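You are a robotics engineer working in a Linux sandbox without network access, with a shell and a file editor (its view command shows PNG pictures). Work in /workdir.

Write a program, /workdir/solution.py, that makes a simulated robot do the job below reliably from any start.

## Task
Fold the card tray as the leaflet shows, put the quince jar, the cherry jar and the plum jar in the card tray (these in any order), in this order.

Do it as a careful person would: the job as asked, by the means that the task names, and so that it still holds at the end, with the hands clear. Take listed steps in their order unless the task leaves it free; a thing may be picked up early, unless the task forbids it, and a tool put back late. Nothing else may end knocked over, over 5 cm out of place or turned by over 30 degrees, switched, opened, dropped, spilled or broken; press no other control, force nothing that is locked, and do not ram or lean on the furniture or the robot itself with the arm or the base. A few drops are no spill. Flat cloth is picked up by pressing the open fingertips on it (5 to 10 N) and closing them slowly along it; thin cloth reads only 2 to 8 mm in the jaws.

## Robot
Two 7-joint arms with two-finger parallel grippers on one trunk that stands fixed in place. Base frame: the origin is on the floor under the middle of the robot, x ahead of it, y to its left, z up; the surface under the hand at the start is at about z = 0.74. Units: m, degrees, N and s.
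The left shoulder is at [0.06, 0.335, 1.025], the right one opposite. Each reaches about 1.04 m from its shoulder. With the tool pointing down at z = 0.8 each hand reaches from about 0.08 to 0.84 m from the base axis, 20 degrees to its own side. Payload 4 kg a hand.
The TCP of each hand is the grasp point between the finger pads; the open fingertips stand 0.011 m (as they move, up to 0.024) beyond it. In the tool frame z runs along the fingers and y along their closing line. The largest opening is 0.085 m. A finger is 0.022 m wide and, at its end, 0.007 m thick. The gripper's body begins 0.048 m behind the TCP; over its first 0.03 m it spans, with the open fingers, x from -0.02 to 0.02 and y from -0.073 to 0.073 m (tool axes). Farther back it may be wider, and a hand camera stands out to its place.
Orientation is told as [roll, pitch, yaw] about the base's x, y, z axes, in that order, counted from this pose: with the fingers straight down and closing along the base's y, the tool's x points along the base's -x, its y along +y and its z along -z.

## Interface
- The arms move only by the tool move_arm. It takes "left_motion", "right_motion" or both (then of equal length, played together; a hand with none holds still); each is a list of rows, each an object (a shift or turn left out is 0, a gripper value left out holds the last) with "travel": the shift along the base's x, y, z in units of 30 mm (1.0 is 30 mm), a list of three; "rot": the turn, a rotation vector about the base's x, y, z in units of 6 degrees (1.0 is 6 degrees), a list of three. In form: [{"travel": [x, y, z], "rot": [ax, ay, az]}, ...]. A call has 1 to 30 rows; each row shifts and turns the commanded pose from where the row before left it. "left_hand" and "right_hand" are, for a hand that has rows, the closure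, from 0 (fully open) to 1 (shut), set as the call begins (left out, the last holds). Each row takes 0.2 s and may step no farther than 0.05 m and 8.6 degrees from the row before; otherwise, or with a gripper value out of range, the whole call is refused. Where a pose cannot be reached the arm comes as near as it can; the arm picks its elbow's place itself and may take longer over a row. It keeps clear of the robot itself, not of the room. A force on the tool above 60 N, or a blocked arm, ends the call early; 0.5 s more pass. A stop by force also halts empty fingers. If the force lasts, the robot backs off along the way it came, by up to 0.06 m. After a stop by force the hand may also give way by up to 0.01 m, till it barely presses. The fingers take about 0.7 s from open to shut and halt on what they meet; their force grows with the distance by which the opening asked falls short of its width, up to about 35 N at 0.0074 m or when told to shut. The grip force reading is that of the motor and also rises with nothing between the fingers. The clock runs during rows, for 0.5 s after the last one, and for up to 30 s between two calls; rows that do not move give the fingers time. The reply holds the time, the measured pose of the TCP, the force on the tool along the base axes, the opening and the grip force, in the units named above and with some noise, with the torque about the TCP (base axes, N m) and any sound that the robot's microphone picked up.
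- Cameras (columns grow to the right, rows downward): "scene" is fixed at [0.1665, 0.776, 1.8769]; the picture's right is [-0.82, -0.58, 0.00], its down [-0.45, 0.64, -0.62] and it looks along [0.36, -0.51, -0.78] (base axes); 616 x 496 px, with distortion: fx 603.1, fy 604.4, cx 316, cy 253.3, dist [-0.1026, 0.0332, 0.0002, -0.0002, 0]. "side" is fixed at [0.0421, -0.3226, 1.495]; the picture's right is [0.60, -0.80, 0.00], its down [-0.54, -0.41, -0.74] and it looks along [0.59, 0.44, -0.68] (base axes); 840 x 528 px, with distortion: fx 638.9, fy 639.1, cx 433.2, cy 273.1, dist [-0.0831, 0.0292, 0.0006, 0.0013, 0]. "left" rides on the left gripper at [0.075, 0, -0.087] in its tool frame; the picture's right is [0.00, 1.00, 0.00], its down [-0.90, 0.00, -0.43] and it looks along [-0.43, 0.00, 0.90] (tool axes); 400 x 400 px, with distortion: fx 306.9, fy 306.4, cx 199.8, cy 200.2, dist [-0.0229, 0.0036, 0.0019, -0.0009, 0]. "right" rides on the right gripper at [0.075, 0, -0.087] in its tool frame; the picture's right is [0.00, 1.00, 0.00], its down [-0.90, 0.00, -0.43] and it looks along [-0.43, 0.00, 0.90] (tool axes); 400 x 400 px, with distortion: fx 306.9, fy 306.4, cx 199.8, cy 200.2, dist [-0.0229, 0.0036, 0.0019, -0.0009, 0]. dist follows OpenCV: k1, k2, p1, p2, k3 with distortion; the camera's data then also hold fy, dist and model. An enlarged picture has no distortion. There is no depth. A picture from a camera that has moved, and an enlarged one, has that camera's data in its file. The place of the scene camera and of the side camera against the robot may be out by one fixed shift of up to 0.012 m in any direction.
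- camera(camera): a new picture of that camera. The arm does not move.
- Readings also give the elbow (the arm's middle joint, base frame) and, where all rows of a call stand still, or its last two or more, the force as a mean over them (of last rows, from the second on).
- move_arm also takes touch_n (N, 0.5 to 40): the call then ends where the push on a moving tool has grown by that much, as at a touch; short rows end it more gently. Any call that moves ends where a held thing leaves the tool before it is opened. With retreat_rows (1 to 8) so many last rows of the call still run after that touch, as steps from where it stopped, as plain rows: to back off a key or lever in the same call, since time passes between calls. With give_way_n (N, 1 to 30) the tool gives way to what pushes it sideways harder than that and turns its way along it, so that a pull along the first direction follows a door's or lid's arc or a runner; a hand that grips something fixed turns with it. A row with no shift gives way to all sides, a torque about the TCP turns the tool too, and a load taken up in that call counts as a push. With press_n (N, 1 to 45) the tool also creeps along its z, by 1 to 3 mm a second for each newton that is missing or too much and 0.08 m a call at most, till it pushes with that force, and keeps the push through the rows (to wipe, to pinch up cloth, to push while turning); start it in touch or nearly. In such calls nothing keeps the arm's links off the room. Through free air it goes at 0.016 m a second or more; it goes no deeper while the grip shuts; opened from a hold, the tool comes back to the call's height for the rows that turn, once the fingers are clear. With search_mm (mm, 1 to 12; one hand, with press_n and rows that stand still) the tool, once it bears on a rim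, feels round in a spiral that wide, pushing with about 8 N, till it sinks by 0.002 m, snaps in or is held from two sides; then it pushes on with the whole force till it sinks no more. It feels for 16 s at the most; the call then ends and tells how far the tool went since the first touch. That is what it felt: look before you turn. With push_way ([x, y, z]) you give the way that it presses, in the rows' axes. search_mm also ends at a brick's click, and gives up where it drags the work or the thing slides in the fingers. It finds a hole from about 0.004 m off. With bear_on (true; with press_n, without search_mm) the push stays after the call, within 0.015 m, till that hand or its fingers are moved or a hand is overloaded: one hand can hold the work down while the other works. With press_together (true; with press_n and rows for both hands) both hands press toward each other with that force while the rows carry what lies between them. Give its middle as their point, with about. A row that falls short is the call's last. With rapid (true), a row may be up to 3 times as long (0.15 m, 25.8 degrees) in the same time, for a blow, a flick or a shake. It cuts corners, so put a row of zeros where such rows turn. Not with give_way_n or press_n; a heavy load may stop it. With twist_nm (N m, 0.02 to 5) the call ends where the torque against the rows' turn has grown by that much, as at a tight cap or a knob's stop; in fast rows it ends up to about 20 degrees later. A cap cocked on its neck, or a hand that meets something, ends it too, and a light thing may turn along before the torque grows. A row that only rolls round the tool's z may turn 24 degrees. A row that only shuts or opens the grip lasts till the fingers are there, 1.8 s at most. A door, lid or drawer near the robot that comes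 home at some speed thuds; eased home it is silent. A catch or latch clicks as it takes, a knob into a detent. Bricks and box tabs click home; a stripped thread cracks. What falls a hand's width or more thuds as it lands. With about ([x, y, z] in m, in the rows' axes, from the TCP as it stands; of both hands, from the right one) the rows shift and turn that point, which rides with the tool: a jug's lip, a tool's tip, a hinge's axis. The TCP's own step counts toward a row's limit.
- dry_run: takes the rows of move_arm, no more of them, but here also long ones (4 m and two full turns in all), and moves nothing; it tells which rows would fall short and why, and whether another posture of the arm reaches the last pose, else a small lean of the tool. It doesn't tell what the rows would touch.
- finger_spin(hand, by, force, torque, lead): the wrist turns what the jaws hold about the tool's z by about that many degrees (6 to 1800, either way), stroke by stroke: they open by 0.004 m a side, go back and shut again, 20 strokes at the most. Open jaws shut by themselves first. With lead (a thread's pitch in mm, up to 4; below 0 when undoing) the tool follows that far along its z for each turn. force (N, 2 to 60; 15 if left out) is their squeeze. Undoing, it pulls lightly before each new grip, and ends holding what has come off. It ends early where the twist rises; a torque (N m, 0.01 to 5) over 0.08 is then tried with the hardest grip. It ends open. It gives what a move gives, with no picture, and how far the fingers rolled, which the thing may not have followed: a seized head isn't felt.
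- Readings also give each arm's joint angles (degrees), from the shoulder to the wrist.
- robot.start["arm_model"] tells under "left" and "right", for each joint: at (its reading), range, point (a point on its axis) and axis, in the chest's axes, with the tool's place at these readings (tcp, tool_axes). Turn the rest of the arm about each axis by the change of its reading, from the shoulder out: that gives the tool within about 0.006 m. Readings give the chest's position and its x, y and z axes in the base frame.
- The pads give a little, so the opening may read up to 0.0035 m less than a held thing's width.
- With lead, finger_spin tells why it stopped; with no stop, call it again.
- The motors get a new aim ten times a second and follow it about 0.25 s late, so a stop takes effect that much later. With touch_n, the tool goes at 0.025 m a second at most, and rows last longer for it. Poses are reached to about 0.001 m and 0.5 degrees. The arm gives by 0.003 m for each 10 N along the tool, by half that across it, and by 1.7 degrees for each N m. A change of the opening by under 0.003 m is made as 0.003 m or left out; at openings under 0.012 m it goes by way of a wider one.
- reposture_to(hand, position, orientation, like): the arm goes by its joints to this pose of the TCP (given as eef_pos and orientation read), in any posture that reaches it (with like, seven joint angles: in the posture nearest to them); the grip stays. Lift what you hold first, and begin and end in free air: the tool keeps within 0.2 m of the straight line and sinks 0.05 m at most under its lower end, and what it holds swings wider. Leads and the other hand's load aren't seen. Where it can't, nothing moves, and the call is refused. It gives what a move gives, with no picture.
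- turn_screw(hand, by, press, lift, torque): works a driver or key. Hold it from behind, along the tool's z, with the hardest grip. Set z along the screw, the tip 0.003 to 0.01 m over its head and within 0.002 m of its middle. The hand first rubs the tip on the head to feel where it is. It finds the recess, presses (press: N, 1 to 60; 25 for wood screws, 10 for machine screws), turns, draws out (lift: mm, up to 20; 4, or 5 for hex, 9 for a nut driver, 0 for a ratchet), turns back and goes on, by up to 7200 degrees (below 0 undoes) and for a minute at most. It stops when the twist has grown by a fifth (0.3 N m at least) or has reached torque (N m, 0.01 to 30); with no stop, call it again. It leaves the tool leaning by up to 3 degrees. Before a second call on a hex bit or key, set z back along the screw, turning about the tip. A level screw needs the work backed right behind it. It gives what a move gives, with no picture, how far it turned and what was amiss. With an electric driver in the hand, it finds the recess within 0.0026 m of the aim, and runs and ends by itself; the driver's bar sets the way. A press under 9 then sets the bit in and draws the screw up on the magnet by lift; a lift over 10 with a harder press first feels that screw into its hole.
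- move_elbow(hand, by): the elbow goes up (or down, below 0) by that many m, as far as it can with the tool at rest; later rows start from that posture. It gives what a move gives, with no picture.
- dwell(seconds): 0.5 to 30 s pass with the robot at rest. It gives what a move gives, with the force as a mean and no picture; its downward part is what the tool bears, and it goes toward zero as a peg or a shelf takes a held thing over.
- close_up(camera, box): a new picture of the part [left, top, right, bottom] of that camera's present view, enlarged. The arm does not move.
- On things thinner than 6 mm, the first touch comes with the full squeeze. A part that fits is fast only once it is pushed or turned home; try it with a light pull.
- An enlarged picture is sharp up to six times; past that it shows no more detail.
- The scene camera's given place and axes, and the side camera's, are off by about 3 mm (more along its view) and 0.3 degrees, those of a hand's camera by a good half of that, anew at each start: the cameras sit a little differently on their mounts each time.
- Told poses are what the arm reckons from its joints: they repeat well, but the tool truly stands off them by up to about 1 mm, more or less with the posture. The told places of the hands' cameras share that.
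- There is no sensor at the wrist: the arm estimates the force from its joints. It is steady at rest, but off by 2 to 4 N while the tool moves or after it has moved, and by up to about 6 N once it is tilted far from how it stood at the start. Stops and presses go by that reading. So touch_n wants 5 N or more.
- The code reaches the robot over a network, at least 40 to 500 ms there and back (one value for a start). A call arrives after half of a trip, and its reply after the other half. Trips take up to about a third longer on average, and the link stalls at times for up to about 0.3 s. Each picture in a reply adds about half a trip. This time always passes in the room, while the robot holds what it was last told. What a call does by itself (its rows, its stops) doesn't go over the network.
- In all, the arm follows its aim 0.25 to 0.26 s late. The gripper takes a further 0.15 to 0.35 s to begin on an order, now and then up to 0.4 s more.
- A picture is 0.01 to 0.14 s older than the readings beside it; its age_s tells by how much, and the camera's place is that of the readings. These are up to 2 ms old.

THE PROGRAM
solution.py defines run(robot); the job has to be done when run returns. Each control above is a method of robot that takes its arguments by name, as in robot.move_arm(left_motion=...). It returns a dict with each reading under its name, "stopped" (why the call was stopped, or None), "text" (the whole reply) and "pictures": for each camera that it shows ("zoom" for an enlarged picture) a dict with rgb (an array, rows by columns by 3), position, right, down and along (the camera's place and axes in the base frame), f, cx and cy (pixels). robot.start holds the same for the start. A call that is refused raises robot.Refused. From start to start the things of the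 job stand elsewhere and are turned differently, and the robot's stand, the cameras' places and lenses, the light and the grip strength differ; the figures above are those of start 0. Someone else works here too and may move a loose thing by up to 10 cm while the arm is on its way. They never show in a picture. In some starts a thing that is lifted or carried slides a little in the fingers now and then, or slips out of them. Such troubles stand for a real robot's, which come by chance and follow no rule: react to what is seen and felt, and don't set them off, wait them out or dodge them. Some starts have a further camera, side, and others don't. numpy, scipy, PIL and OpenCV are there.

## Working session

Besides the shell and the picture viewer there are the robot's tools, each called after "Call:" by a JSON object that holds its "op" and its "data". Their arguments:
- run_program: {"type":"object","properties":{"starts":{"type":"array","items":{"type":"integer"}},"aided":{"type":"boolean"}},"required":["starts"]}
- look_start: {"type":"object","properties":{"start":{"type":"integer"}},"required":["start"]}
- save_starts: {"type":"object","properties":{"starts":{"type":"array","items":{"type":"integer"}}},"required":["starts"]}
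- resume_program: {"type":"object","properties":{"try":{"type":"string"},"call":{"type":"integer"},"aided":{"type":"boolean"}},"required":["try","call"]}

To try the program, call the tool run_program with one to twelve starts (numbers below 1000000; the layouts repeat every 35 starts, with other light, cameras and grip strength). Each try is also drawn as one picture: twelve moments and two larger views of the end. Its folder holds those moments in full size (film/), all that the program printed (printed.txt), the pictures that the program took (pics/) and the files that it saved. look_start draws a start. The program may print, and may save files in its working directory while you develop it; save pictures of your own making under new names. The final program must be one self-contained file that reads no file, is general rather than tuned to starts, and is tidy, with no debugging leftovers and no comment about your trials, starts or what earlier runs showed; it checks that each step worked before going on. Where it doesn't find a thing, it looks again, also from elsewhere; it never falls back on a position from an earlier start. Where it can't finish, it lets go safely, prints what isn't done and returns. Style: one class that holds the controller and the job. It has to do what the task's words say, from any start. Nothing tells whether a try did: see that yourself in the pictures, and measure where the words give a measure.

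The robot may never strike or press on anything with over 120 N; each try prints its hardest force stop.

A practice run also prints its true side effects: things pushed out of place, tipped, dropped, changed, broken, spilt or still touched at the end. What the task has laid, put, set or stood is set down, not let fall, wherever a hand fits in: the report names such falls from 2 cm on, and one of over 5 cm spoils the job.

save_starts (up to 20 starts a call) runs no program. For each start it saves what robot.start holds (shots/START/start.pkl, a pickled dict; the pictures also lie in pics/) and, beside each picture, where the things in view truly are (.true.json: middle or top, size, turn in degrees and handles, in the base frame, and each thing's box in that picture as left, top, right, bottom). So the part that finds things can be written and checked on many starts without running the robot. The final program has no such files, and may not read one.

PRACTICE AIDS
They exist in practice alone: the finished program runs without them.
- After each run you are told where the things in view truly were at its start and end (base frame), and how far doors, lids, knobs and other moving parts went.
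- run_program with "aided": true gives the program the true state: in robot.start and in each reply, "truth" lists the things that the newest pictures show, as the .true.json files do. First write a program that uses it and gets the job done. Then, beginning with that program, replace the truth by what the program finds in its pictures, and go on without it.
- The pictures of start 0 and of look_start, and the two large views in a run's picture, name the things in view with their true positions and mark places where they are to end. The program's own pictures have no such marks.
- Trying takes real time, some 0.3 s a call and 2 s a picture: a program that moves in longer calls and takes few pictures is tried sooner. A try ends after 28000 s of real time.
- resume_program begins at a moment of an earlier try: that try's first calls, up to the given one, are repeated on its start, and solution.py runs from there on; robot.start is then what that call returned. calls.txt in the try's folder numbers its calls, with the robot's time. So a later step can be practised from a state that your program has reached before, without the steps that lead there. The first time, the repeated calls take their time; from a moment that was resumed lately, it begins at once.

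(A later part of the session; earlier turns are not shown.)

Call:
{"op": "run_program", "data": {"starts": [124,125,126,127,128,129,130,131,132,133,134,135]}}

```text
start 124: the program ran to its end; ended at 840 s after 409 calls; force stops 0; side effects: none; picture: runs/095_start124/film.png
truly, at the start (base frame, m): card tray middle [0.586, -0.079, 0.741], turned 78.0 degrees; quince jar middle [0.616, 0.379, 0.776], turned 98.0 degrees; card tray inside top [0.582, -0.078, 0.743], turned 78.0 degrees; cherry jar middle [0.496, -0.47, 0.776], turned -44.0 degrees; plum jar middle [0.723, -0.288, 0.776], turned 10.0 degrees; card tray left inner wall middle [0.538, -0.298, 0.741], turned to 0.0 degrees (shut 90.0, open 0.0); card tray left wall top middle [0.546, -0.265, 0.741], turned to 0.0 degrees (shut 90.0, open 0.0); card tray left outer wall middle [0.553, -0.231, 0.741], turned to 0.0 degrees (shut 90.0, open 0.0); card tray left back ear middle [0.46, -0.205, 0.741], turned to 0.0 degrees (shut 90.0, open 0.0); card tray left front ear middle [0.649, -0.246, 0.741], turned to 0.0 degrees (shut 90.0, open 0.0); card tray right back ear middle [0.523, 0.088, 0.741], turned to 0.0 degrees (shut 90.0, open 0.0); card tray back wall middle [0.49, -0.058, 0.741], turned to 0.0 degrees (shut 90.0, open 0.0); card tray front wall middle [0.682, -0.1, 0.741], turned to 0.0 degrees (shut 90.0, open 0.0); card tray right outer wall middle [0.619, 0.072, 0.741], turned to 0.0 degrees (shut 90.0, open 0.0); card tray right wall top middle [0.626, 0.107, 0.741], turned to 0.0 degrees (shut 90.0, open 0.0); card tray right inner wall middle [0.633, 0.14, 0.741], turned to 0.0 degrees (shut 90.0, open 0.0)
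truly, at the end (base frame, m): card tray middle [0.522, 0.077, 0.741], turned 90.0 degrees; quince jar middle [0.523, 0.147, 0.779], turned 132.0 degrees; card tray inside top [0.518, 0.077, 0.743], turned 90.0 degrees; cherry jar middle [0.522, 0.007, 0.779], turned -76.0 degrees; plum jar middle [0.522, 0.076, 0.779], turned -20.0 degrees; card tray left wall top middle [0.521, -0.043, 0.805], turned to 81.3 degrees (shut 90.0, open 0.0); card tray right wall top middle [0.523, 0.198, 0.804], turned to 94.8 degrees (shut 90.0, open 0.0); card tray left back ear middle [0.484, -0.042, 0.772], turned to 89.6 degrees (shut 90.0, open 0.0); card tray right back ear middle [0.486, 0.198, 0.772], turned to 89.6 degrees (shut 90.0, open 0.0); card tray left outer wall middle [0.521, -0.046, 0.773], turned to 89.6 degrees (shut 90.0, open 0.0); card tray right outer wall middle [0.523, 0.201, 0.773], turned to 89.6 degrees (shut 90.0, open 0.0); card tray left inner wall middle [0.521, -0.039, 0.774], turned to 98.0 degrees (shut 90.0, open 0.0); card tray right inner wall middle [0.523, 0.194, 0.773], turned to 84.6 degrees (shut 90.0, open 0.0); card tray left front ear middle [0.558, -0.043, 0.772], turned to 89.6 degrees (shut 90.0, open 0.0); card tray right front ear middle [0.56, 0.197, 0.772], turned to 89.6 degrees (shut 90.0, open 0.0); card tray back wall middle [0.455, 0.078, 0.773], turned to 89.7 degrees (shut 90.0, open 0.0)
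truly, parts that move: card tray left inner wall turns from 90 (shut) to 0 (open) degrees: 0 at the start, 0 to 99.3 on the way, 98 at the end; card tray left wall top turns from 90 (shut) to 0 (open) degrees: 0 at the start, 0 to 99.2 on the way, 81.3 at the end; card tray left outer wall turns from 90 (shut) to 0 (open) degrees: 0 at the start, 0 to 91 on the way, 89.6 at the end; card tray left back ear turns from 90 (shut) to 0 (open) degrees: 0 at the start, -0.2 to 130.3 on the way, 89.6 at the end; card tray left front ear turns from 90 (shut) to 0 (open) degrees: 0 at the start, -0.1 to 130.8 on the way, 89.6 at the end; card tray right back ear turns from 90 (shut) to 0 (open) degrees: 0 at the start, -0.2 to 129.2 on the way, 89.6 at the end; card tray back wall turns from 90 (shut) to 0 (open) degrees: 0 at the start, 0 to 134.2 on the way, 89.7 at the end; card tray front wall turns from 90 (shut) to 0 (open) degrees: 0 at the start, 0 to 133.6 on the way, 89.4 at the end
Could not roll and lock the right end: the tray has moved from under the hand that holds it
Could not put the cherry jar in the tray: a move was stopped: stopped in row 5 (right hand): the held thing left the tool; the commanded pose is now the measured one

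start 125: the program ran to its end; ended at 866 s after 404 calls; force stops 0; side effects: none; picture: runs/095_start125/film.png
truly, at the start (base frame, m): card tray middle [0.498, 0.08, 0.741], turned -98.0 degrees; quince jar middle [0.54, 0.473, 0.776], turned -148.0 degrees; card tray inside top [0.502, 0.08, 0.743], turned -98.0 degrees; cherry jar middle [0.515, -0.421, 0.776], turned -160.0 degrees; plum jar middle [0.5, -0.311, 0.776], turned -101.0 degrees; card tray right inner wall middle [0.465, -0.141, 0.741], turned to 0.0 degrees (shut 90.0, open 0.0); card tray right wall top middle [0.47, -0.108, 0.741], turned to 0.0 degrees (shut 90.0, open 0.0); card tray right outer wall middle [0.475, -0.073, 0.741], turned to 0.0 degrees (shut 90.0, open 0.0); card tray right back ear middle [0.572, -0.082, 0.741], turned to 0.0 degrees (shut 90.0, open 0.0); card tray left front ear middle [0.424, 0.243, 0.741], turned to 0.0 degrees (shut 90.0, open 0.0); card tray front wall middle [0.401, 0.095, 0.741], turned to 0.0 degrees (shut 90.0, open 0.0); card tray left outer wall middle [0.52, 0.234, 0.741], turned to 0.0 degrees (shut 90.0, open 0.0); card tray left wall top middle [0.525, 0.268, 0.741], turned to 0.0 degrees (shut 90.0, open 0.0); card tray right front ear middle [0.38, -0.054, 0.741], turned to 0.0 degrees (shut 90.0, open 0.0); card tray left inner wall middle [0.53, 0.302, 0.741], turned to 0.0 degrees (shut 90.0, open 0.0); card tray left back ear middle [0.615, 0.215, 0.741], turned to 0.0 degrees (shut 90.0, open 0.0)
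truly, at the end (base frame, m): card tray middle [0.472, 0.072, 0.741], turned -91.0 degrees; quince jar middle [0.476, 0.142, 0.779], turned -118.0 degrees; card tray inside top [0.476, 0.072, 0.743], turned -91.0 degrees; cherry jar middle [0.474, 0.003, 0.779], turned 170.0 degrees; plum jar middle [0.477, 0.071, 0.779], turned -134.0 degrees; card tray right wall top middle [0.47, -0.048, 0.804], turned to 92.0 degrees (shut 90.0, open 0.0); card tray left wall top middle [0.475, 0.193, 0.804], turned to 94.2 degrees (shut 90.0, open 0.0); card tray right outer wall middle [0.47, -0.051, 0.773], turned to 89.6 degrees (shut 90.0, open 0.0); card tray left front ear middle [0.438, 0.193, 0.772], turned to 89.6 degrees (shut 90.0, open 0.0); card tray left outer wall middle [0.475, 0.196, 0.773], turned to 89.6 degrees (shut 90.0, open 0.0); card tray right inner wall middle [0.47, -0.044, 0.773], turned to 87.4 degrees (shut 90.0, open 0.0); card tray left inner wall middle [0.475, 0.189, 0.773], turned to 85.1 degrees (shut 90.0, open 0.0); card tray right back ear middle [0.507, -0.048, 0.772], turned to 89.6 degrees (shut 90.0, open 0.0); card tray left back ear middle [0.512, 0.192, 0.772], turned to 89.6 degrees (shut 90.0, open 0.0); card tray front wall middle [0.406, 0.074, 0.773], turned to 89.4 degrees (shut 90.0, open 0.0); card tray back wall middle [0.539, 0.071, 0.773], turned to 89.6 degrees (shut 90.0, open 0.0)
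truly, parts that move: card tray right inner wall turns from 90 (shut) to 0 (open) degrees: 0 at the start, 0 to 109.2 on the way, 87.4 at the end; card tray right wall top turns from 90 (shut) to 0 (open) degrees: 0 at the start, -0.4 to 99.4 on the way, 92 at the end; card tray right outer wall turns from 90 (shut) to 0 (open) degrees: 0 at the start, 0 to 92.3 on the way, 89.6 at the end; card tray right back ear turns from 90 (shut) to 0 (open) degrees: 0 at the start, -0.6 to 132.3 on the way, 89.6 at the end; card tray left front ear turns from 90 (shut) to 0 (open) degrees: 0 at the start, -0.4 to 128.1 on the way, 89.6 at the end; card tray front wall turns from 90 (shut) to 0 (open) degrees: 0 at the start, 0 to 134.3 on the way, 89.4 at the end; card tray left outer wall turns from 90 (shut) to 0 (open) degrees: 0 at the start, 0 to 90.9 on the way, 89.6 at the end; card tray left wall top turns from 90 (shut) to 0 (open) degrees: 0 at the start, 0 to 99.1 on the way, 94.2 at the end

start 126: the program ran to its end; ended at 821 s after 407 calls; force stops 0; side effects: none; picture: runs/095_start126/film.png
truly, at the start (base frame, m): card tray middle [0.527, -0.089, 0.741], turned -94.0 degrees; quince jar middle [0.575, 0.307, 0.776], turned 43.0 degrees; card tray inside top [0.531, -0.089, 0.743], turned -94.0 degrees; cherry jar middle [0.637, -0.321, 0.776], turned -34.0 degrees; plum jar middle [0.597, -0.507, 0.776], turned -101.0 degrees; card tray left outer wall middle [0.538, 0.066, 0.741], turned to 0.0 degrees (shut 90.0, open 0.0); card tray left wall top middle [0.541, 0.1, 0.741], turned to 0.0 degrees (shut 90.0, open 0.0); card tray left inner wall middle [0.544, 0.135, 0.741], turned to 0.0 degrees (shut 90.0, open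 0.0); card tray left front ear middle [0.442, 0.068, 0.741], turned to 0.0 degrees (shut 90.0, open 0.0); card tray right inner wall middle [0.51, -0.312, 0.741], turned to 0.0 degrees (shut 90.0, open 0.0); card tray left back ear middle [0.634, 0.053, 0.741], turned to 0.0 degrees (shut 90.0, open 0.0); card tray right wall top middle [0.513, -0.278, 0.741], turned to 0.0 degrees (shut 90.0, open 0.0); card tray right outer wall middle [0.515, -0.243, 0.741], turned to 0.0 degrees (shut 90.0, open 0.0); card tray right back ear middle [0.612, -0.245, 0.741], turned to 0.0 degrees (shut 90.0, open 0.0); card tray front wall middle [0.429, -0.082, 0.741], turned to 0.0 degrees (shut 90.0, open 0.0); card tray back wall middle [0.625, -0.096, 0.741], turned to 0.0 degrees (shut 90.0, open 0.0)
truly, at the end (base frame, m): card tray middle [0.468, 0.068, 0.741], turned -91.0 degrees; quince jar middle [0.472, 0.139, 0.779], turned 72.0 degrees; card tray inside top [0.472, 0.068, 0.743], turned -91.0 degrees; cherry jar middle [0.469, 0.07, 0.779], turned -64.0 degrees; plum jar middle [0.472, -0.007, 0.779], turned -131.0 degrees; card tray right wall top middle [0.467, -0.052, 0.804], turned to 93.7 degrees (shut 90.0, open 0.0); card tray left wall top middle [0.47, 0.188, 0.804], turned to 94.8 degrees (shut 90.0, open 0.0); card tray right front ear middle [0.43, -0.052, 0.772], turned to 89.6 degrees (shut 90.0, open 0.0); card tray right outer wall middle [0.467, -0.056, 0.773], turned to 89.6 degrees (shut 90.0, open 0.0); card tray left front ear middle [0.433, 0.188, 0.772], turned to 89.6 degrees (shut 90.0, open 0.0); card tray left outer wall middle [0.47, 0.192, 0.773], turned to 89.6 degrees (shut 90.0, open 0.0); card tray right inner wall middle [0.467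, -0.048, 0.773], turned to 85.7 degrees (shut 90.0, open 0.0); card tray left inner wall middle [0.47, 0.184, 0.773], turned to 84.6 degrees (shut 90.0, open 0.0); card tray right back ear middle [0.504, -0.053, 0.772], turned to 89.6 degrees (shut 90.0, open 0.0); card tray front wall middle [0.402, 0.069, 0.773], turned to 89.5 degrees (shut 90.0, open 0.0); card tray back wall middle [0.535, 0.067, 0.773], turned to 89.4 degrees (shut 90.0, open 0.0)
truly, parts that move: card tray left outer wall turns from 90 (shut) to 0 (open) degrees: 0 at the start, 0 to 91.6 on the way, 89.6 at the end; card tray left wall top turns from 90 (shut) to 0 (open) degrees: 0 at the start, 0 to 98.7 on the way, 94.8 at the end; card tray left inner wall turns from 90 (shut) to 0 (open) degrees: 0 at the start, 0 to 102.6 on the way, 84.6 at the end; card tray left front ear turns from 90 (shut) to 0 (open) degrees: 0 at the start, 0 to 129.5 on the way, 89.6 at the end; card tray right inner wall turns from 90 (shut) to 0 (open) degrees: 0 at the start, 0 to 109.7 on the way, 85.7 at the end; card tray left back ear turns from 90 (shut) to 0 (open) degrees: 0 at the start, -1.1 to 129.8 on the way, 89.6 at the end; card tray right wall top turns from 90 (shut) to 0 (open) degrees: 0 at the start, -0.3 to 98.4 on the way, 93.7 at the end; card tray right outer wall turns from 90 (shut) to 0 (open) degrees: 0 at the start, 0 to 92.1 on the way, 89.6 at the end

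start 127: the program ran to its end; ended at 855 s after 416 calls; force stops 0; side effects: none; picture: runs/095_start127/film.png
truly, at the start (base frame, m): card tray middle [0.522, 0.069, 0.741], turned 87.0 degrees; quince jar middle [0.422, 0.354, 0.776], turned -49.0 degrees; card tray inside top [0.518, 0.069, 0.743], turned 87.0 degrees; cherry jar middle [0.668, -0.264, 0.776], turned -147.0 degrees; plum jar middle [0.407, -0.317, 0.776], turned 92.0 degrees; card tray right outer wall middle [0.531, 0.224, 0.741], turned to 0.0 degrees (shut 90.0, open 0.0); card tray right wall top middle [0.533, 0.258, 0.741], turned to 0.0 degrees (shut 90.0, open 0.0); card tray left inner wall middle [0.508, -0.155, 0.741], turned to 0.0 degrees (shut 90.0, open 0.0); card tray right back ear middle [0.434, 0.224, 0.741], turned to 0.0 degrees (shut 90.0, open 0.0); card tray right inner wall middle [0.535, 0.293, 0.741], turned to 0.0 degrees (shut 90.0, open 0.0); card tray left wall top middle [0.51, -0.121, 0.741], turned to 0.0 degrees (shut 90.0, open 0.0); card tray right front ear middle [0.627, 0.213, 0.741], turned to 0.0 degrees (shut 90.0, open 0.0); card tray left outer wall middle [0.512, -0.086, 0.741], turned to 0.0 degrees (shut 90.0, open 0.0); card tray back wall middle [0.424, 0.075, 0.741], turned to 0.0 degrees (shut 90.0, open 0.0); card tray left back ear middle [0.416, -0.075, 0.741], turned to 0.0 degrees (shut 90.0, open 0.0); card tray left front ear middle [0.609, -0.087, 0.741], turned to 0.0 degrees (shut 90.0, open 0.0)
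truly, at the end (base frame, m): card tray middle [0.472, 0.068, 0.741], turned 89.0 degrees; quince jar middle [0.476, 0.14, 0.779], turned -20.0 degrees; card tray inside top [0.468, 0.068, 0.743], turned 89.0 degrees; cherry jar middle [0.474, 0.069, 0.779], turned -177.0 degrees; plum jar middle [0.473, -0.003, 0.779], turned 62.0 degrees; card tray left wall top middle [0.469, -0.052, 0.804], turned to 94.0 degrees (shut 90.0, open 0.0); card tray right wall top middle [0.474, 0.188, 0.804], turned to 94.7 degrees (shut 90.0, open 0.0); card tray left back ear middle [0.433, -0.051, 0.772], turned to 89.6 degrees (shut 90.0, open 0.0); card tray left outer wall middle [0.469, -0.055, 0.773], turned to 89.6 degrees (shut 90.0, open 0.0); card tray right back ear middle [0.437, 0.189, 0.772], turned to 89.6 degrees (shut 90.0, open 0.0); card tray right outer wall middle [0.474, 0.192, 0.773], turned to 89.6 degrees (shut 90.0, open 0.0); card tray left inner wall middle [0.47, -0.048, 0.773], turned to 85.3 degrees (shut 90.0, open 0.0); card tray right inner wall middle [0.474, 0.185, 0.773], turned to 84.6 degrees (shut 90.0, open 0.0); card tray left front ear middle [0.506, -0.052, 0.772], turned to 89.6 degrees (shut 90.0, open 0.0); card tray right front ear middle [0.511, 0.188, 0.772], turned to 89.6 degrees (shut 90.0, open 0.0); card tray back wall middle [0.405, 0.069, 0.773], turned to 89.4 degrees (shut 90.0, open 0.0)
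truly, parts that move: card tray right outer wall turns from 90 (shut) to 0 (open) degrees: 0 at the start, 0 to 90.6 on the way, 89.6 at the end; card tray right wall top turns from 90 (shut) to 0 (open) degrees: 0 at the start, 0 to 98.6 on the way, 94.7 at the end; card tray left inner wall turns from 90 (shut) to 0 (open) degrees: 0 at the start, 0 to 107.3 on the way, 85.3 at the end; card tray right back ear turns from 90 (shut) to 0 (open) degrees: 0 at the start, 0 to 128.9 on the way, 89.6 at the end; card tray right inner wall turns from 90 (shut) to 0 (open) degrees: 0 at the start, 0 to 105.5 on the way, 84.6 at the end; card tray left wall top turns from 90 (shut) to 0 (open) degrees: 0 at the start, -0.6 to 99.5 on the way, 94 at the end; card tray right front ear turns from 90 (shut) to 0 (open) degrees: 0 at the start, -1.2 to 129.7 on the way, 89.6 at the end; card tray left outer wall turns from 90 (shut) to 0 (open) degrees: 0 at the start, 0 to 92.5 on the way, 89.6 at the end

start 128: the program ran to its end; ended at 906 s after 414 calls; force stops 0; side effects: none; picture: runs/095_start128/film.png
truly, at the start (base frame, m): card tray middle [0.656, 0.012, 0.741], turned 111.0 degrees; quince jar middle [0.546, 0.403, 0.776], turned -63.0 degrees; card tray inside top [0.652, 0.011, 0.743], turned 111.0 degrees; cherry jar middle [0.628, -0.395, 0.776], turned -38.0 degrees; plum jar middle [0.549, -0.291, 0.776], turned 165.0 degrees; card tray right inner wall middle [0.576, 0.222, 0.741], turned to 0.0 degrees (shut 90.0, open 0.0); card tray right wall top middle [0.588, 0.189, 0.741], turned to 0.0 degrees (shut 90.0, open 0.0); card tray right back ear middle [0.512, 0.118, 0.741], turned to 0.0 degrees (shut 90.0,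 open 0.0); card tray right outer wall middle [0.601, 0.157, 0.741], turned to 0.0 degrees (shut 90.0, open 0.0); card tray left back ear middle [0.619, -0.162, 0.741], turned to 0.0 degrees (shut 90.0, open 0.0); card tray right front ear middle [0.693, 0.186, 0.741], turned to 0.0 degrees (shut 90.0, open 0.0); card tray back wall middle [0.564, -0.023, 0.741], turned to 0.0 degrees (shut 90.0, open 0.0); card tray left outer wall middle [0.711, -0.133, 0.741], turned to 0.0 degrees (shut 90.0, open 0.0); card tray left wall top middle [0.723, -0.165, 0.741], turned to 0.0 degrees (shut 90.0, open 0.0); card tray left inner wall middle [0.735, -0.198, 0.741], turned to 0.0 degrees (shut 90.0, open 0.0); card tray front wall middle [0.748, 0.047, 0.741], turned to 0.0 degrees (shut 90.0, open 0.0)
truly, at the end (base frame, m): card tray middle [0.569, 0.073, 0.741], turned 91.0 degrees; quince jar middle [0.569, 0.144, 0.779], turned -32.0 degrees; card tray inside top [0.565, 0.073, 0.743], turned 91.0 degrees; cherry jar middle [0.572, 0.004, 0.779], turned -62.0 degrees; plum jar middle [0.572, 0.075, 0.779], turned 137.0 degrees; card tray left wall top middle [0.571, -0.047, 0.804], turned to 94.0 degrees (shut 90.0, open 0.0); card tray right wall top middle [0.567, 0.193, 0.804], turned to 93.0 degrees (shut 90.0, open 0.0); card tray left back ear middle [0.534, -0.048, 0.772], turned to 89.6 degrees (shut 90.0, open 0.0); card tray right back ear middle [0.53, 0.193, 0.772], turned to 89.6 degrees (shut 90.0, open 0.0); card tray left outer wall middle [0.571, -0.05, 0.773], turned to 89.6 degrees (shut 90.0, open 0.0); card tray right outer wall middle [0.567, 0.197, 0.773], turned to 89.6 degrees (shut 90.0, open 0.0); card tray left inner wall middle [0.571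, -0.043, 0.773], turned to 85.4 degrees (shut 90.0, open 0.0); card tray right inner wall middle [0.567, 0.189, 0.773], turned to 86.3 degrees (shut 90.0, open 0.0); card tray left front ear middle [0.607, -0.046, 0.771], turned to 89.6 degrees (shut 90.0, open 0.0); card tray right front ear middle [0.603, 0.194, 0.771], turned to 89.6 degrees (shut 90.0, open 0.0); card tray back wall middle [0.502, 0.072, 0.773], turned to 89.4 degrees (shut 90.0, open 0.0)
truly, parts that move: card tray right inner wall turns from 90 (shut) to 0 (open) degrees: 0 at the start, 0 to 109.5 on the way, 86.3 at the end; card tray right wall top turns from 90 (shut) to 0 (open) degrees: 0 at the start, -0.2 to 99.1 on the way, 93 at the end; card tray right back ear turns from 90 (shut) to 0 (open) degrees: 0 at the start, -1.1 to 129.8 on the way, 89.6 at the end; card tray right outer wall turns from 90 (shut) to 0 (open) degrees: 0 at the start, 0 to 91.6 on the way, 89.6 at the end; card tray left back ear turns from 90 (shut) to 0 (open) degrees: 0 at the start, -1.1 to 128.8 on the way, 89.6 at the end; card tray right front ear turns from 90 (shut) to 0 (open) degrees: 0 at the start, -0.5 to 131.7 on the way, 89.6 at the end; card tray back wall turns from 90 (shut) to 0 (open) degrees: 0 at the start, 0 to 134.8 on the way, 89.4 at the end; card tray left outer wall turns from 90 (shut) to 0 (open) degrees: 0 at the start, 0 to 91 on the way, 89.6 at the end

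start 129: the program ran to its end; ended at 819 s after 411 calls; force stops 0; side effects: none; picture: runs/095_start129/film.png
truly, at the start (base frame, m): card tray middle [0.559, 0.048, 0.741], turned -92.0 degrees; quince jar middle [0.567, 0.389, 0.776], turned 156.0 degrees; card tray inside top [0.563, 0.048, 0.743], turned -92.0 degrees; cherry jar middle [0.555, -0.275, 0.776], turned 17.0 degrees; plum jar middle [0.689, -0.302, 0.776], turned -57.0 degrees; card tray right inner wall middle [0.549, -0.176, 0.741], turned to 0.0 degrees (shut 90.0, open 0.0); card tray right wall top middle [0.55, -0.141, 0.741], turned to 0.0 degrees (shut 90.0, open 0.0); card tray right front ear middle [0.456, -0.097, 0.741], turned to 0.0 degrees (shut 90.0, open 0.0); card tray right outer wall middle [0.552, -0.107, 0.741], turned to 0.0 degrees (shut 90.0, open 0.0); card tray left front ear middle [0.468, 0.202, 0.741], turned to 0.0 degrees (shut 90.0, open 0.0); card tray left wall top middle [0.567, 0.238, 0.741], turned to 0.0 degrees (shut 90.0, open 0.0); card tray left outer wall middle [0.565, 0.203, 0.741], turned to 0.0 degrees (shut 90.0, open 0.0); card tray left inner wall middle [0.568, 0.272, 0.741], turned to 0.0 degrees (shut 90.0, open 0.0); card tray right back ear middle [0.649, -0.106, 0.741], turned to 0.0 degrees (shut 90.0, open 0.0); card tray left back ear middle [0.662, 0.194, 0.741], turned to 0.0 degrees (shut 90.0, open 0.0); card tray front wall middle [0.46, 0.052, 0.741], turned to 0.0 degrees (shut 90.0, open 0.0)
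truly, at the end (base frame, m): card tray middle [0.524, 0.069, 0.741], turned -91.0 degrees; quince jar middle [0.528, 0.138, 0.779], turned -175.0 degrees; card tray inside top [0.528, 0.068, 0.743], turned -91.0 degrees; cherry jar middle [0.525, -0.002, 0.779], turned -19.0 degrees; plum jar middle [0.525, 0.07, 0.779], turned -88.0 degrees; card tray right wall top middle [0.521, -0.052, 0.804], turned to 94.8 degrees (shut 90.0, open 0.0); card tray left wall top middle [0.527, 0.189, 0.804], turned to 94.7 degrees (shut 90.0, open 0.0); card tray right front ear middle [0.484, -0.051, 0.772], turned to 89.6 degrees (shut 90.0, open 0.0); card tray left front ear middle [0.49, 0.19, 0.772], turned to 89.6 degrees (shut 90.0, open 0.0); card tray right outer wall middle [0.521, -0.055, 0.773], turned to 89.6 degrees (shut 90.0, open 0.0); card tray left outer wall middle [0.527, 0.192, 0.773], turned to 89.6 degrees (shut 90.0, open 0.0); card tray right inner wall middle [0.521, -0.048, 0.773], turned to 84.6 degrees (shut 90.0, open 0.0); card tray left inner wall middle [0.527, 0.185, 0.773], turned to 84.6 degrees (shut 90.0, open 0.0); card tray right back ear middle [0.558, -0.052, 0.772], turned to 89.6 degrees (shut 90.0, open 0.0); card tray left back ear middle [0.564, 0.188, 0.772], turned to 89.6 degrees (shut 90.0, open 0.0); card tray front wall middle [0.457, 0.07, 0.773], turned to 89.4 degrees (shut 90.0, open 0.0)
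truly, parts that move: card tray right inner wall turns from 90 (shut) to 0 (open) degrees: 0 at the start, 0 to 99.6 on the way, 84.6 at the end; card tray right wall top turns from 90 (shut) to 0 (open) degrees: 0 at the start, -0.3 to 98.5 on the way, 94.8 at the end; card tray right front ear turns from 90 (shut) to 0 (open) degrees: 0 at the start, -0.4 to 129.2 on the way, 89.6 at the end; card tray right outer wall turns from 90 (shut) to 0 (open) degrees: 0 at the start, 0 to 92.3 on the way, 89.6 at the end; card tray left front ear turns from 90 (shut) to 0 (open) degrees: 0 at the start, -0.4 to 128.8 on the way, 89.6 at the end; card tray left wall top turns from 90 (shut) to 0 (open) degrees: 0 at the start, -0.1 to 99 on the way, 94.7 at the end; card tray left outer wall turns from 90 (shut) to 0 (open) degrees: 0 at the start, 0 to 90.5 on the way, 89.6 at the end; card tray left inner wall turns from 90 (shut) to 0 (open) degrees: 0 at the start, 0 to 98.9 on the way, 84.6 at the end

start 130: the program ran to its end; ended at 959 s after 453 calls; force stops 0; side effects: none; picture: runs/095_start130/film.png
truly, at the start (base frame, m): card tray middle [0.557, 0.031, 0.741], turned -114.0 degrees; quince jar middle [0.543, 0.408, 0.776], turned 26.0 degrees; card tray inside top [0.56, 0.029, 0.743], turned -114.0 degrees; cherry jar middle [0.425, -0.315, 0.776], turned 7.0 degrees; plum jar middle [0.707, -0.336, 0.776], turned -141.0 degrees; card tray right inner wall middle [0.465, -0.174, 0.741], turned to 0.0 degrees (shut 90.0, open 0.0); card tray right wall top middle [0.479, -0.143, 0.741], turned to 0.0 degrees (shut 90.0, open 0.0); card tray right outer wall middle [0.493, -0.111, 0.741], turned to 0.0 degrees (shut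 90.0, open 0.0); card tray right back ear middle [0.583, -0.146, 0.741], turned to 0.0 degrees (shut 90.0, open 0.0); card tray front wall middle [0.467, 0.071, 0.741], turned to 0.0 degrees (shut 90.0, open 0.0); card tray right front ear middle [0.407, -0.066, 0.741], turned to 0.0 degrees (shut 90.0, open 0.0); card tray left front ear middle [0.53, 0.207, 0.741], turned to 0.0 degrees (shut 90.0, open 0.0); card tray left outer wall middle [0.621, 0.172, 0.741], turned to 0.0 degrees (shut 90.0, open 0.0); card tray left wall top middle [0.635, 0.204, 0.741], turned to 0.0 degrees (shut 90.0, open 0.0); card tray left inner wall middle [0.649, 0.235, 0.741], turned to 0.0 degrees (shut 90.0, open 0.0); card tray back wall middle [0.646, -0.01, 0.741], turned to 0.0 degrees (shut 90.0, open 0.0)
truly, at the end (base frame, m): card tray middle [0.505, 0.045, 0.741], turned -109.0 degrees; quince jar middle [0.531, 0.11, 0.779], turned 37.0 degrees; card tray inside top [0.508, 0.043, 0.743], turned -109.0 degrees; cherry jar middle [0.483, -0.024, 0.779], turned -42.0 degrees; plum jar middle [0.506, 0.045, 0.779], turned 170.0 degrees; card tray right wall top middle [0.466, -0.069, 0.804], turned to 93.5 degrees (shut 90.0, open 0.0); card tray left wall top middle [0.544, 0.158, 0.804], turned to 94.8 degrees (shut 90.0, open 0.0); card tray right front ear middle [0.431, -0.057, 0.772], turned to 89.6 degrees (shut 90.0, open 0.0); card tray left front ear middle [0.509, 0.17, 0.772], turned to 89.6 degrees (shut 90.0, open 0.0); card tray right outer wall middle [0.465, -0.072, 0.773], turned to 89.6 degrees (shut 90.0, open 0.0); card tray left outer wall middle [0.545, 0.162, 0.773], turned to 89.6 degrees (shut 90.0, open 0.0); card tray right inner wall middle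 [0.467, -0.065, 0.773], turned to 85.8 degrees (shut 90.0, open 0.0); card tray left inner wall middle [0.542, 0.155, 0.773], turned to 84.6 degrees (shut 90.0, open 0.0); card tray right back ear middle [0.501, -0.081, 0.772], turned to 89.6 degrees (shut 90.0, open 0.0); card tray left back ear middle [0.579, 0.146, 0.772], turned to 89.6 degrees (shut 90.0, open 0.0); card tray front wall middle [0.441, 0.066, 0.773], turned to 89.4 degrees (shut 90.0, open 0.0)
truly, parts that move: card tray right inner wall turns from 90 (shut) to 0 (open) degrees: 0 at the start, 0 to 100.8 on the way, 85.8 at the end; card tray right wall top turns from 90 (shut) to 0 (open) degrees: 0 at the start, -0.3 to 99.6 on the way, 93.5 at the end; card tray right outer wall turns from 90 (shut) to 0 (open) degrees: 0 at the start, 0 to 90.8 on the way, 89.6 at the end; card tray right back ear turns from 90 (shut) to 0 (open) degrees: 0 at the start, -0.1 to 130.1 on the way, 89.6 at the end; card tray front wall turns from 90 (shut) to 0 (open) degrees: 0 at the start, 0 to 134.1 on the way, 89.4 at the end; card tray right front ear turns from 90 (shut) to 0 (open) degrees: 0 at the start, -0.1 to 129.9 on the way, 89.6 at the end; card tray left front ear turns from 90 (shut) to 0 (open) degrees: 0 at the start, -1.4 to 129.9 on the way, 89.6 at the end; card tray left outer wall turns from 90 (shut) to 0 (open) degrees: 0 at the start, 0 to 90.7 on the way, 89.6 at the end
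Could not fold the left ears in: the tray has moved from under the hand that holds it

start 131: the program ran to its end; ended at 820 s after 411 calls; force stops 0; side effects: none; picture: runs/095_start131/film.png
truly, at the start (base frame, m): card tray middle [0.596, 0.107, 0.741], turned 59.0 degrees; quince jar middle [0.542, 0.541, 0.776], turned -80.0 degrees; card tray inside top [0.593, 0.109, 0.743], turned 59.0 degrees; cherry jar middle [0.847, -0.142, 0.776], turned 117.0 degrees; plum jar middle [0.589, -0.257, 0.776], turned -164.0 degrees; card tray right back ear middle [0.591, 0.286, 0.741], turned to 0.0 degrees (shut 90.0, open 0.0); card tray left inner wall middle [0.481, -0.085, 0.741], turned to 0.0 degrees (shut 90.0, open 0.0); card tray left wall top middle [0.498, -0.055, 0.741], turned to 0.0 degrees (shut 90.0, open 0.0); card tray left front ear middle [0.602, -0.071, 0.741], turned to 0.0 degrees (shut 90.0, open 0.0); card tray left outer wall middle [0.516, -0.026, 0.741], turned to 0.0 degrees (shut 90.0, open 0.0); card tray right inner wall middle [0.712, 0.299, 0.741], turned to 0.0 degrees (shut 90.0, open 0.0); card tray right wall top middle [0.694, 0.27, 0.741], turned to 0.0 degrees (shut 90.0, open 0.0); card tray right outer wall middle [0.676, 0.24, 0.741], turned to 0.0 degrees (shut 90.0, open 0.0); card tray left back ear middle [0.436, 0.029, 0.741], turned to 0.0 degrees (shut 90.0, open 0.0); card tray back wall middle [0.512, 0.158, 0.741], turned to 0.0 degrees (shut 90.0, open 0.0); card tray front wall middle [0.68, 0.057, 0.741], turned to 0.0 degrees (shut 90.0, open 0.0)
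truly, at the end (base frame, m): card tray middle [0.568, 0.069, 0.741], turned 89.0 degrees; quince jar middle [0.569, 0.14, 0.779], turned -50.0 degrees; card tray inside top [0.564, 0.069, 0.743], turned 89.0 degrees; cherry jar middle [0.569, -0.005, 0.779], turned 87.0 degrees; plum jar middle [0.568, 0.069, 0.779], turned 166.0 degrees; card tray right wall top middle [0.57, 0.189, 0.804], turned to 93.8 degrees (shut 90.0, open 0.0); card tray left wall top middle [0.567, -0.052, 0.804], turned to 94.4 degrees (shut 90.0, open 0.0); card tray right back ear middle [0.533, 0.189, 0.772], turned to 89.6 degrees (shut 90.0, open 0.0); card tray left back ear middle [0.53, -0.051, 0.772], turned to 89.6 degrees (shut 90.0, open 0.0); card tray right outer wall middle [0.57, 0.192, 0.773], turned to 89.6 degrees (shut 90.0, open 0.0); card tray left outer wall middle [0.567, -0.055, 0.773], turned to 89.6 degrees (shut 90.0, open 0.0); card tray right inner wall middle [0.57, 0.185, 0.773], turned to 85.5 degrees (shut 90.0, open 0.0); card tray left inner wall middle [0.567, -0.048, 0.773], turned to 84.9 degrees (shut 90.0, open 0.0); card tray left front ear middle [0.604, -0.052, 0.772], turned to 89.6 degrees (shut 90.0, open 0.0); card tray right front ear middle [0.607, 0.188, 0.772], turned to 89.6 degrees (shut 90.0, open 0.0); card tray back wall middle [0.501, 0.07, 0.773], turned to 89.4 degrees (shut 90.0, open 0.0)
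truly, parts that move: card tray right back ear turns from 90 (shut) to 0 (open) degrees: 0 at the start, -0.2 to 129.1 on the way, 89.6 at the end; card tray left inner wall turns from 90 (shut) to 0 (open) degrees: 0 at the start, 0 to 109.4 on the way, 84.9 at the end; card tray left wall top turns from 90 (shut) to 0 (open) degrees: 0 at the start, -0.3 to 99.4 on the way, 94.4 at the end; card tray left front ear turns from 90 (shut) to 0 (open) degrees: 0 at the start, -0.1 to 129.5 on the way, 89.6 at the end; card tray left outer wall turns from 90 (shut) to 0 (open) degrees: 0 at the start, 0 to 91.9 on the way, 89.6 at the end; card tray right inner wall turns from 90 (shut) to 0 (open) degrees: 0 at the start, 0 to 104.3 on the way, 85.5 at the end; card tray right wall top turns from 90 (shut) to 0 (open) degrees: 0 at the start, -0.3 to 99.2 on the way, 93.8 at the end; card tray right outer wall turns from 90 (shut) to 0 (open) degrees: 0 at the start, 0 to 91.5 on the way, 89.6 at the end

start 132: the program ran to its end; ended at 896 s after 412 calls; force stops 0; side effects: none; picture: runs/095_start132/film.png
truly, at the start (base frame, m): card tray middle [0.526, 0.061, 0.741], turned 93.0 degrees; quince jar middle [0.686, 0.431, 0.776], turned -12.0 degrees; card tray inside top [0.522, 0.06, 0.743], turned 93.0 degrees; cherry jar middle [0.686, -0.25, 0.776], turned 45.0 degrees; plum jar middle [0.565, -0.241, 0.776], turned -38.0 degrees; card tray left inner wall middle [0.536, -0.163, 0.741], turned to 0.0 degrees (shut 90.0, open 0.0); card tray left wall top middle [0.535, -0.129, 0.741], turned to 0.0 degrees (shut 90.0, open 0.0); card tray right wall top middle [0.517, 0.25, 0.741], turned to 0.0 degrees (shut 90.0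, open 0.0); card tray right outer wall middle [0.518, 0.215, 0.741], turned to 0.0 degrees (shut 90.0, open 0.0); card tray right inner wall middle [0.515, 0.284, 0.741], turned to 0.0 degrees (shut 90.0, open 0.0); card tray right back ear middle [0.422, 0.206, 0.741], turned to 0.0 degrees (shut 90.0, open 0.0); card tray left outer wall middle [0.533, -0.094, 0.741], turned to 0.0 degrees (shut 90.0, open 0.0); card tray left back ear middle [0.436, -0.094, 0.741], turned to 0.0 degrees (shut 90.0, open 0.0); card tray right front ear middle [0.615, 0.215, 0.741], turned to 0.0 degrees (shut 90.0, open 0.0); card tray left front ear middle [0.629, -0.085, 0.741], turned to 0.0 degrees (shut 90.0, open 0.0); card tray back wall middle [0.428, 0.056, 0.741], turned to 0.0 degrees (shut 90.0, open 0.0)
truly, at the end (base frame, m): card tray middle [0.471, 0.071, 0.741], turned 92.0 degrees; quince jar middle [0.471, 0.142, 0.779], turned 20.0 degrees; card tray inside top [0.467, 0.071, 0.743], turned 92.0 degrees; cherry jar middle [0.475, 0.003, 0.779], turned 14.0 degrees; plum jar middle [0.472, 0.07, 0.779], turned -65.0 degrees; card tray left wall top middle [0.475, -0.049, 0.804], turned to 90.6 degrees (shut 90.0, open 0.0); card tray right wall top middle [0.467, 0.191, 0.804], turned to 93.7 degrees (shut 90.0, open 0.0); card tray left back ear middle [0.438, -0.05, 0.772], turned to 89.6 degrees (shut 90.0, open 0.0); card tray right back ear middle [0.43, 0.19, 0.772], turned to 89.6 degrees (shut 90.0, open 0.0); card tray left outer wall middle [0.475, -0.052, 0.773], turned to 89.6 degrees (shut 90.0, open 0.0); card tray right outer wall middle [0.467, 0.195, 0.773], turned to 89.6 degrees (shut 90.0, open 0.0); card tray left inner wall middle [0.475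, -0.045, 0.773], turned to 88.8 degrees (shut 90.0, open 0.0); card tray right inner wall middle [0.467, 0.188, 0.773], turned to 85.6 degrees (shut 90.0, open 0.0); card tray left front ear middle [0.512, -0.048, 0.772], turned to 89.6 degrees (shut 90.0, open 0.0); card tray right front ear middle [0.504, 0.193, 0.772], turned to 89.6 degrees (shut 90.0, open 0.0); card tray back wall middle [0.404, 0.069, 0.773], turned to 89.4 degrees (shut 90.0, open 0.0)
truly, parts that move: card tray left inner wall turns from 90 (shut) to 0 (open) degrees: 0 at the start, 0 to 99.3 on the way, 88.8 at the end; card tray left wall top turns from 90 (shut) to 0 (open) degrees: 0 at the start, -0.6 to 99.5 on the way, 90.6 at the end; card tray right wall top turns from 90 (shut) to 0 (open) degrees: 0 at the start, -0.2 to 98.9 on the way, 93.7 at the end; card tray right outer wall turns from 90 (shut) to 0 (open) degrees: 0 at the start, 0 to 91.8 on the way, 89.6 at the end; card tray right inner wall turns from 90 (shut) to 0 (open) degrees: 0 at the start, 0 to 109.7 on the way, 85.6 at the end; card tray right back ear turns from 90 (shut) to 0 (open) degrees: 0 at the start, -0.1 to 129 on the way, 89.6 at the end; card tray left outer wall turns from 90 (shut) to 0 (open) degrees: 0 at the start, 0 to 91.5 on the way, 89.6 at the end; card tray left back ear turns from 90 (shut) to 0 (open) degrees: 0 at the start, -0.1 to 130.5 on the way, 89.6 at the end
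Could not put the cherry jar in the tray: a move was stopped: stopped in row 6 (right hand): the held thing left the tool; the commanded pose is now the measured one

start 133: the program ran to its end; ended at 1120 s after 478 calls; force stops 0; side effects: none; picture: runs/095_start133/film.png
truly, at the start (base frame, m): card tray middle [0.559, 0.042, 0.741], turned 119.0 degrees; quince jar middle [0.584, 0.356, 0.776], turned 27.0 degrees; card tray inside top [0.555, 0.041, 0.743], turned 119.0 degrees; cherry jar middle [0.469, -0.196, 0.776], turned -147.0 degrees; plum jar middle [0.608, -0.315, 0.776], turned 161.0 degrees; card tray left back ear middle [0.547, -0.136, 0.741], turned to 0.0 degrees (shut 90.0, open 0.0); card tray right outer wall middle [0.483, 0.178, 0.741], turned to 0.0 degrees (shut 90.0, open 0.0); card tray right wall top middle [0.466, 0.208, 0.741], turned to 0.0 degrees (shut 90.0, open 0.0); card tray right front ear middle [0.57, 0.22, 0.741], turned to 0.0 degrees (shut 90.0, open 0.0); card tray right inner wall middle [0.45, 0.238, 0.741], turned to 0.0 degrees (shut 90.0, open 0.0); card tray right back ear middle [0.401, 0.126, 0.741], turned to 0.0 degrees (shut 90.0, open 0.0); card tray front wall middle [0.644, 0.09, 0.741], turned to 0.0 degrees (shut 90.0, open 0.0); card tray left wall top middle [0.651, -0.124, 0.741], turned to 0.0 degrees (shut 90.0, open 0.0); card tray left outer wall middle [0.634, -0.093, 0.741], turned to 0.0 degrees (shut 90.0, open 0.0); card tray left inner wall middle [0.667, -0.154, 0.741], turned to 0.0 degrees (shut 90.0, open 0.0); card tray back wall middle [0.473, -0.005, 0.741], turned to 0.0 degrees (shut 90.0, open 0.0)
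truly, at the end (base frame, m): card tray middle [0.473, 0.072, 0.741], turned 90.0 degrees; quince jar middle [0.475, 0.143, 0.779], turned 58.0 degrees; card tray inside top [0.469, 0.072, 0.743], turned 90.0 degrees; cherry jar middle [0.477, 0.003, 0.779], turned -116.0 degrees; plum jar middle [0.477, 0.073, 0.779], turned 132.0 degrees; card tray left wall top middle [0.474, -0.049, 0.804], turned to 93.8 degrees (shut 90.0, open 0.0); card tray right wall top middle [0.472, 0.192, 0.804], turned to 94.6 degrees (shut 90.0, open 0.0); card tray left back ear middle [0.437, -0.049, 0.772], turned to 89.6 degrees (shut 90.0, open 0.0); card tray left outer wall middle [0.474, -0.052, 0.773], turned to 89.6 degrees (shut 90.0, open 0.0); card tray right back ear middle [0.436, 0.192, 0.772], turned to 89.6 degrees (shut 90.0, open 0.0); card tray right outer wall middle [0.472, 0.195, 0.773], turned to 89.6 degrees (shut 90.0, open 0.0); card tray left inner wall middle [0.474, -0.045, 0.773], turned to 85.5 degrees (shut 90.0, open 0.0); card tray right inner wall middle [0.473, 0.188, 0.773], turned to 84.8 degrees (shut 90.0, open 0.0); card tray left front ear middle [0.511, -0.048, 0.772], turned to 89.6 degrees (shut 90.0, open 0.0); card tray right front ear middle [0.509, 0.192, 0.772], turned to 89.6 degrees (shut 90.0, open 0.0); card tray back wall middle [0.406, 0.071, 0.773], turned to 89.3 degrees (shut 90.0, open 0.0)
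truly, parts that move: card tray left back ear turns from 90 (shut) to 0 (open) degrees: 0 at the start, -0.2 to 129.3 on the way, 89.6 at the end; card tray right outer wall turns from 90 (shut) to 0 (open) degrees: 0 at the start, 0 to 91.4 on the way, 89.6 at the end; card tray right wall top turns from 90 (shut) to 0 (open) degrees: 0 at the start, 0 to 98.6 on the way, 94.6 at the end; card tray right front ear turns from 90 (shut) to 0 (open) degrees: 0 at the start, -0.1 to 129 on the way, 89.6 at the end; card tray right inner wall turns from 90 (shut) to 0 (open) degrees: 0 at the start, 0 to 98.8 on the way, 84.8 at the end; card tray right back ear turns from 90 (shut) to 0 (open) degrees: 0 at the start, -0.2 to 128.4 on the way, 89.6 at the end; card tray front wall turns from 90 (shut) to 0 (open) degrees: 0 at the start, 0 to 133.1 on the way, 89.5 at the end; card tray left wall top turns from 90 (shut) to 0 (open) degrees: 0 at the start, -0.4 to 99.3 on the way, 93.8 at the end
Could not put the cherry jar in the tray: a move was stopped: stopped in row 11 (right hand): the held thing left the tool; the commanded pose is now the measured one

start 134: the program ran to its end; ended at 892 s after 456 calls; force stops 0; side effects: none; picture: runs/095_start134/film.png
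truly, at the start (base frame, m): card tray middle [0.548, -0.05, 0.741], turned 75.0 degrees; quince jar middle [0.458, 0.337, 0.776], turned -176.0 degrees; card tray inside top [0.544, -0.049, 0.743], turned 75.0 degrees; cherry jar middle [0.457, -0.36, 0.776], turned -1.0 degrees; plum jar middle [0.55, -0.45, 0.776], turned 48.0 degrees; card tray right back ear middle [0.494, 0.12, 0.741], turned to 0.0 degrees (shut 90.0, open 0.0); card tray left inner wall middle [0.489, -0.266, 0.741], turned to 0.0 degrees (shut 90.0, open 0.0); card tray back wall middle [0.453, -0.024, 0.741], turned to 0.0 degrees (shut 90.0, open 0.0); card tray left wall top middle [0.498, -0.233, 0.741], turned to 0.0 degrees (shut 90.0, open 0.0); card tray right outer wall middle [0.589, 0.1, 0.741], turned to 0.0 degrees (shut 90.0, open 0.0); card tray right wall top middle [0.598, 0.134, 0.741], turned to 0.0 degrees (shut 90.0, open 0.0); card tray left outer wall middle [0.507, -0.199, 0.741], turned to 0.0 degrees (shut 90.0, open 0.0); card tray left front ear middle [0.602, -0.22, 0.741], turned to 0.0 degrees (shut 90.0, open 0.0); card tray right inner wall middle [0.607, 0.167, 0.741], turned to 0.0 degrees (shut 90.0, open 0.0); card tray left back ear middle [0.415, -0.169, 0.741], turned to 0.0 degrees (shut 90.0, open 0.0); card tray right front ear middle [0.681, 0.069, 0.741], turned to 0.0 degrees (shut 90.0, open 0.0)
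truly, at the end (base frame, m): card tray middle [0.47, 0.069, 0.741], turned 89.0 degrees; quince jar middle [0.471, 0.138, 0.779], turned 167.0 degrees; card tray inside top [0.466, 0.069, 0.743], turned 89.0 degrees; cherry jar middle [0.474, 0.068, 0.779], turned -31.0 degrees; plum jar middle [0.472, -0.004, 0.779], turned 18.0 degrees; card tray left wall top middle [0.467, -0.052, 0.804], turned to 94.3 degrees (shut 90.0, open 0.0); card tray right wall top middle [0.473, 0.189, 0.804], turned to 94.8 degrees (shut 90.0, open 0.0); card tray left back ear middle [0.431, -0.051, 0.772], turned to 89.6 degrees (shut 90.0, open 0.0); card tray left outer wall middle [0.467, -0.055, 0.773], turned to 89.6 degrees (shut 90.0, open 0.0); card tray right back ear middle [0.436, 0.19, 0.772], turned to 89.6 degrees (shut 90.0, open 0.0); card tray right outer wall middle [0.473, 0.192, 0.773], turned to 89.6 degrees (shut 90.0, open 0.0); card tray left inner wall middle [0.468, -0.048, 0.773], turned to 85.1 degrees (shut 90.0, open 0.0); card tray right inner wall middle [0.473, 0.185, 0.773], turned to 84.6 degrees (shut 90.0, open 0.0); card tray left front ear middle [0.504, -0.052, 0.772], turned to 89.6 degrees (shut 90.0, open 0.0); card tray right front ear middle [0.51, 0.188, 0.772], turned to 89.6 degrees (shut 90.0, open 0.0); card tray back wall middle [0.403, 0.07, 0.773], turned to 89.4 degrees (shut 90.0, open 0.0)
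truly, parts that move: card tray right back ear turns from 90 (shut) to 0 (open) degrees: 0 at the start, 0 to 129.5 on the way, 89.6 at the end; card tray left inner wall turns from 90 (shut) to 0 (open) degrees: 0 at the start, 0 to 106.9 on the way, 85.1 at the end; card tray back wall turns from 90 (shut) to 0 (open) degrees: 0 at the start, 0 to 134 on the way, 89.4 at the end; card tray left wall top turns from 90 (shut) to 0 (open) degrees: 0 at the start, -0.4 to 99.4 on the way, 94.3 at the end; card tray right outer wall turns from 90 (shut) to 0 (open) degrees: 0 at the start, 0 to 91.4 on the way, 89.6 at the end; card tray right wall top turns from 90 (shut) to 0 (open) degrees: 0 at the start, 0 to 98.7 on the way, 94.8 at the end; card tray left outer wall turns from 90 (shut) to 0 (open) degrees: 0 at the start, 0 to 92.6 on the way, 89.6 at the end; card tray left front ear turns from 90 (shut) to 0 (open) degrees: 0 at the start, -0.1 to 131.4 on the way, 89.6 at the end
Could not put the quince jar in the tray: a move was stopped: stopped in row 7 (left hand): the held thing left the tool; the commanded pose is now the measured one

start 135: the program ran to its end; ended at 860 s after 409 calls; force stops 0; side effects: none; picture: runs/095_start135/film.png
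truly, at the start (base frame, m): card tray middle [0.471, 0.098, 0.741], turned -119.0 degrees; quince jar middle [0.584, 0.428, 0.776], turned -76.0 degrees; card tray inside top [0.475, 0.096, 0.743], turned -119.0 degrees; cherry jar middle [0.404, -0.224, 0.776], turned 38.0 degrees; plum jar middle [0.603, -0.192, 0.776], turned -4.0 degrees; card tray right back ear middle [0.482, -0.08, 0.741], turned to 0.0 degrees (shut 90.0, open 0.0); card tray right inner wall middle [0.361, -0.097, 0.741], turned to 0.0 degrees (shut 90.0, open 0.0); card tray right wall top middle [0.378, -0.067, 0.741], turned to 0.0 degrees (shut 90.0, open 0.0); card tray right outer wall middle [0.395, -0.037, 0.741], turned to 0.0 degrees (shut 90.0, open 0.0); card tray back wall middle [0.557, 0.05, 0.741], turned to 0.0 degrees (shut 90.0, open 0.0); card tray left front ear middle [0.46, 0.276, 0.741], turned to 0.0 degrees (shut 90.0, open 0.0); card tray left outer wall middle [0.547, 0.233, 0.741], turned to 0.0 degrees (shut 90.0, open 0.0); card tray left wall top middle [0.564, 0.263, 0.741], turned to 0.0 degrees (shut 90.0, open 0.0); card tray left inner wall middle [0.581, 0.293, 0.741], turned to 0.0 degrees (shut 90.0, open 0.0); card tray right front ear middle [0.313, 0.015, 0.741], turned to 0.0 degrees (shut 90.0, open 0.0); card tray front wall middle [0.386, 0.146, 0.741], turned to 0.0 degrees (shut 90.0, open 0.0)
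truly, at the end (base frame, m): card tray middle [0.422, 0.07, 0.741], turned -92.0 degrees; quince jar middle [0.427, 0.141, 0.779], turned -48.0 degrees; card tray inside top [0.426, 0.07, 0.743], turned -92.0 degrees; cherry jar middle [0.424, -0.001, 0.779], turned 4.0 degrees; plum jar middle [0.424, 0.074, 0.779], turned -36.0 degrees; card tray right wall top middle [0.419, -0.05, 0.804], turned to 93.7 degrees (shut 90.0, open 0.0); card tray left wall top middle [0.426, 0.19, 0.804], turned to 94.7 degrees (shut 90.0, open 0.0); card tray right front ear middle [0.382, -0.049, 0.772], turned to 89.6 degrees (shut 90.0, open 0.0); card tray left front ear middle [0.389, 0.191, 0.772], turned to 89.6 degrees (shut 90.0, open 0.0); card tray right outer wall middle [0.419, -0.053, 0.773], turned to 89.6 degrees (shut 90.0, open 0.0); card tray left outer wall middle [0.426, 0.194, 0.773], turned to 89.6 degrees (shut 90.0, open 0.0); card tray right inner wall middle [0.419, -0.046, 0.773], turned to 85.6 degrees (shut 90.0, open 0.0); card tray left inner wall middle [0.426, 0.187, 0.773], turned to 84.7 degrees (shut 90.0, open 0.0); card tray right back ear middle [0.456, -0.051, 0.772], turned to 89.6 degrees (shut 90.0, open 0.0); card tray left back ear middle [0.463, 0.189, 0.772], turned to 89.6 degrees (shut 90.0, open 0.0); card tray front wall middle [0.356, 0.072, 0.773], turned to 89.3 degrees (shut 90.0, open 0.0)
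truly, parts that move: card tray right back ear turns from 90 (shut) to 0 (open) degrees: 0 at the start, -1.5 to 131.8 on the way, 89.6 at the end; card tray right inner wall turns from 90 (shut) to 0 (open) degrees: 0 at the start, 0 to 109.4 on the way, 85.6 at the end; card tray right wall top turns from 90 (shut) to 0 (open) degrees: 0 at the start, -0.5 to 99 on the way, 93.7 at the end; card tray right outer wall turns from 90 (shut) to 0 (open) degrees: 0 at the start, 0 to 91.7 on the way, 89.6 at the end; card tray back wall turns from 90 (shut) to 0 (open) degrees: 0 at the start, 0 to 135.1 on the way, 89.3 at the end; card tray left front ear turns from 90 (shut) to 0 (open) degrees: 0 at the start, -0.1 to 130.4 on the way, 89.6 at the end; card tray left outer wall turns from 90 (shut) to 0 (open) degrees: 0 at the start, 0 to 91.9 on the way, 89.6 at the end; card tray left wall top turns from 90 (shut) to 0 (open) degrees: 0 at the start, -0.2 to 98.3 on the way, 94.7 at the end
```

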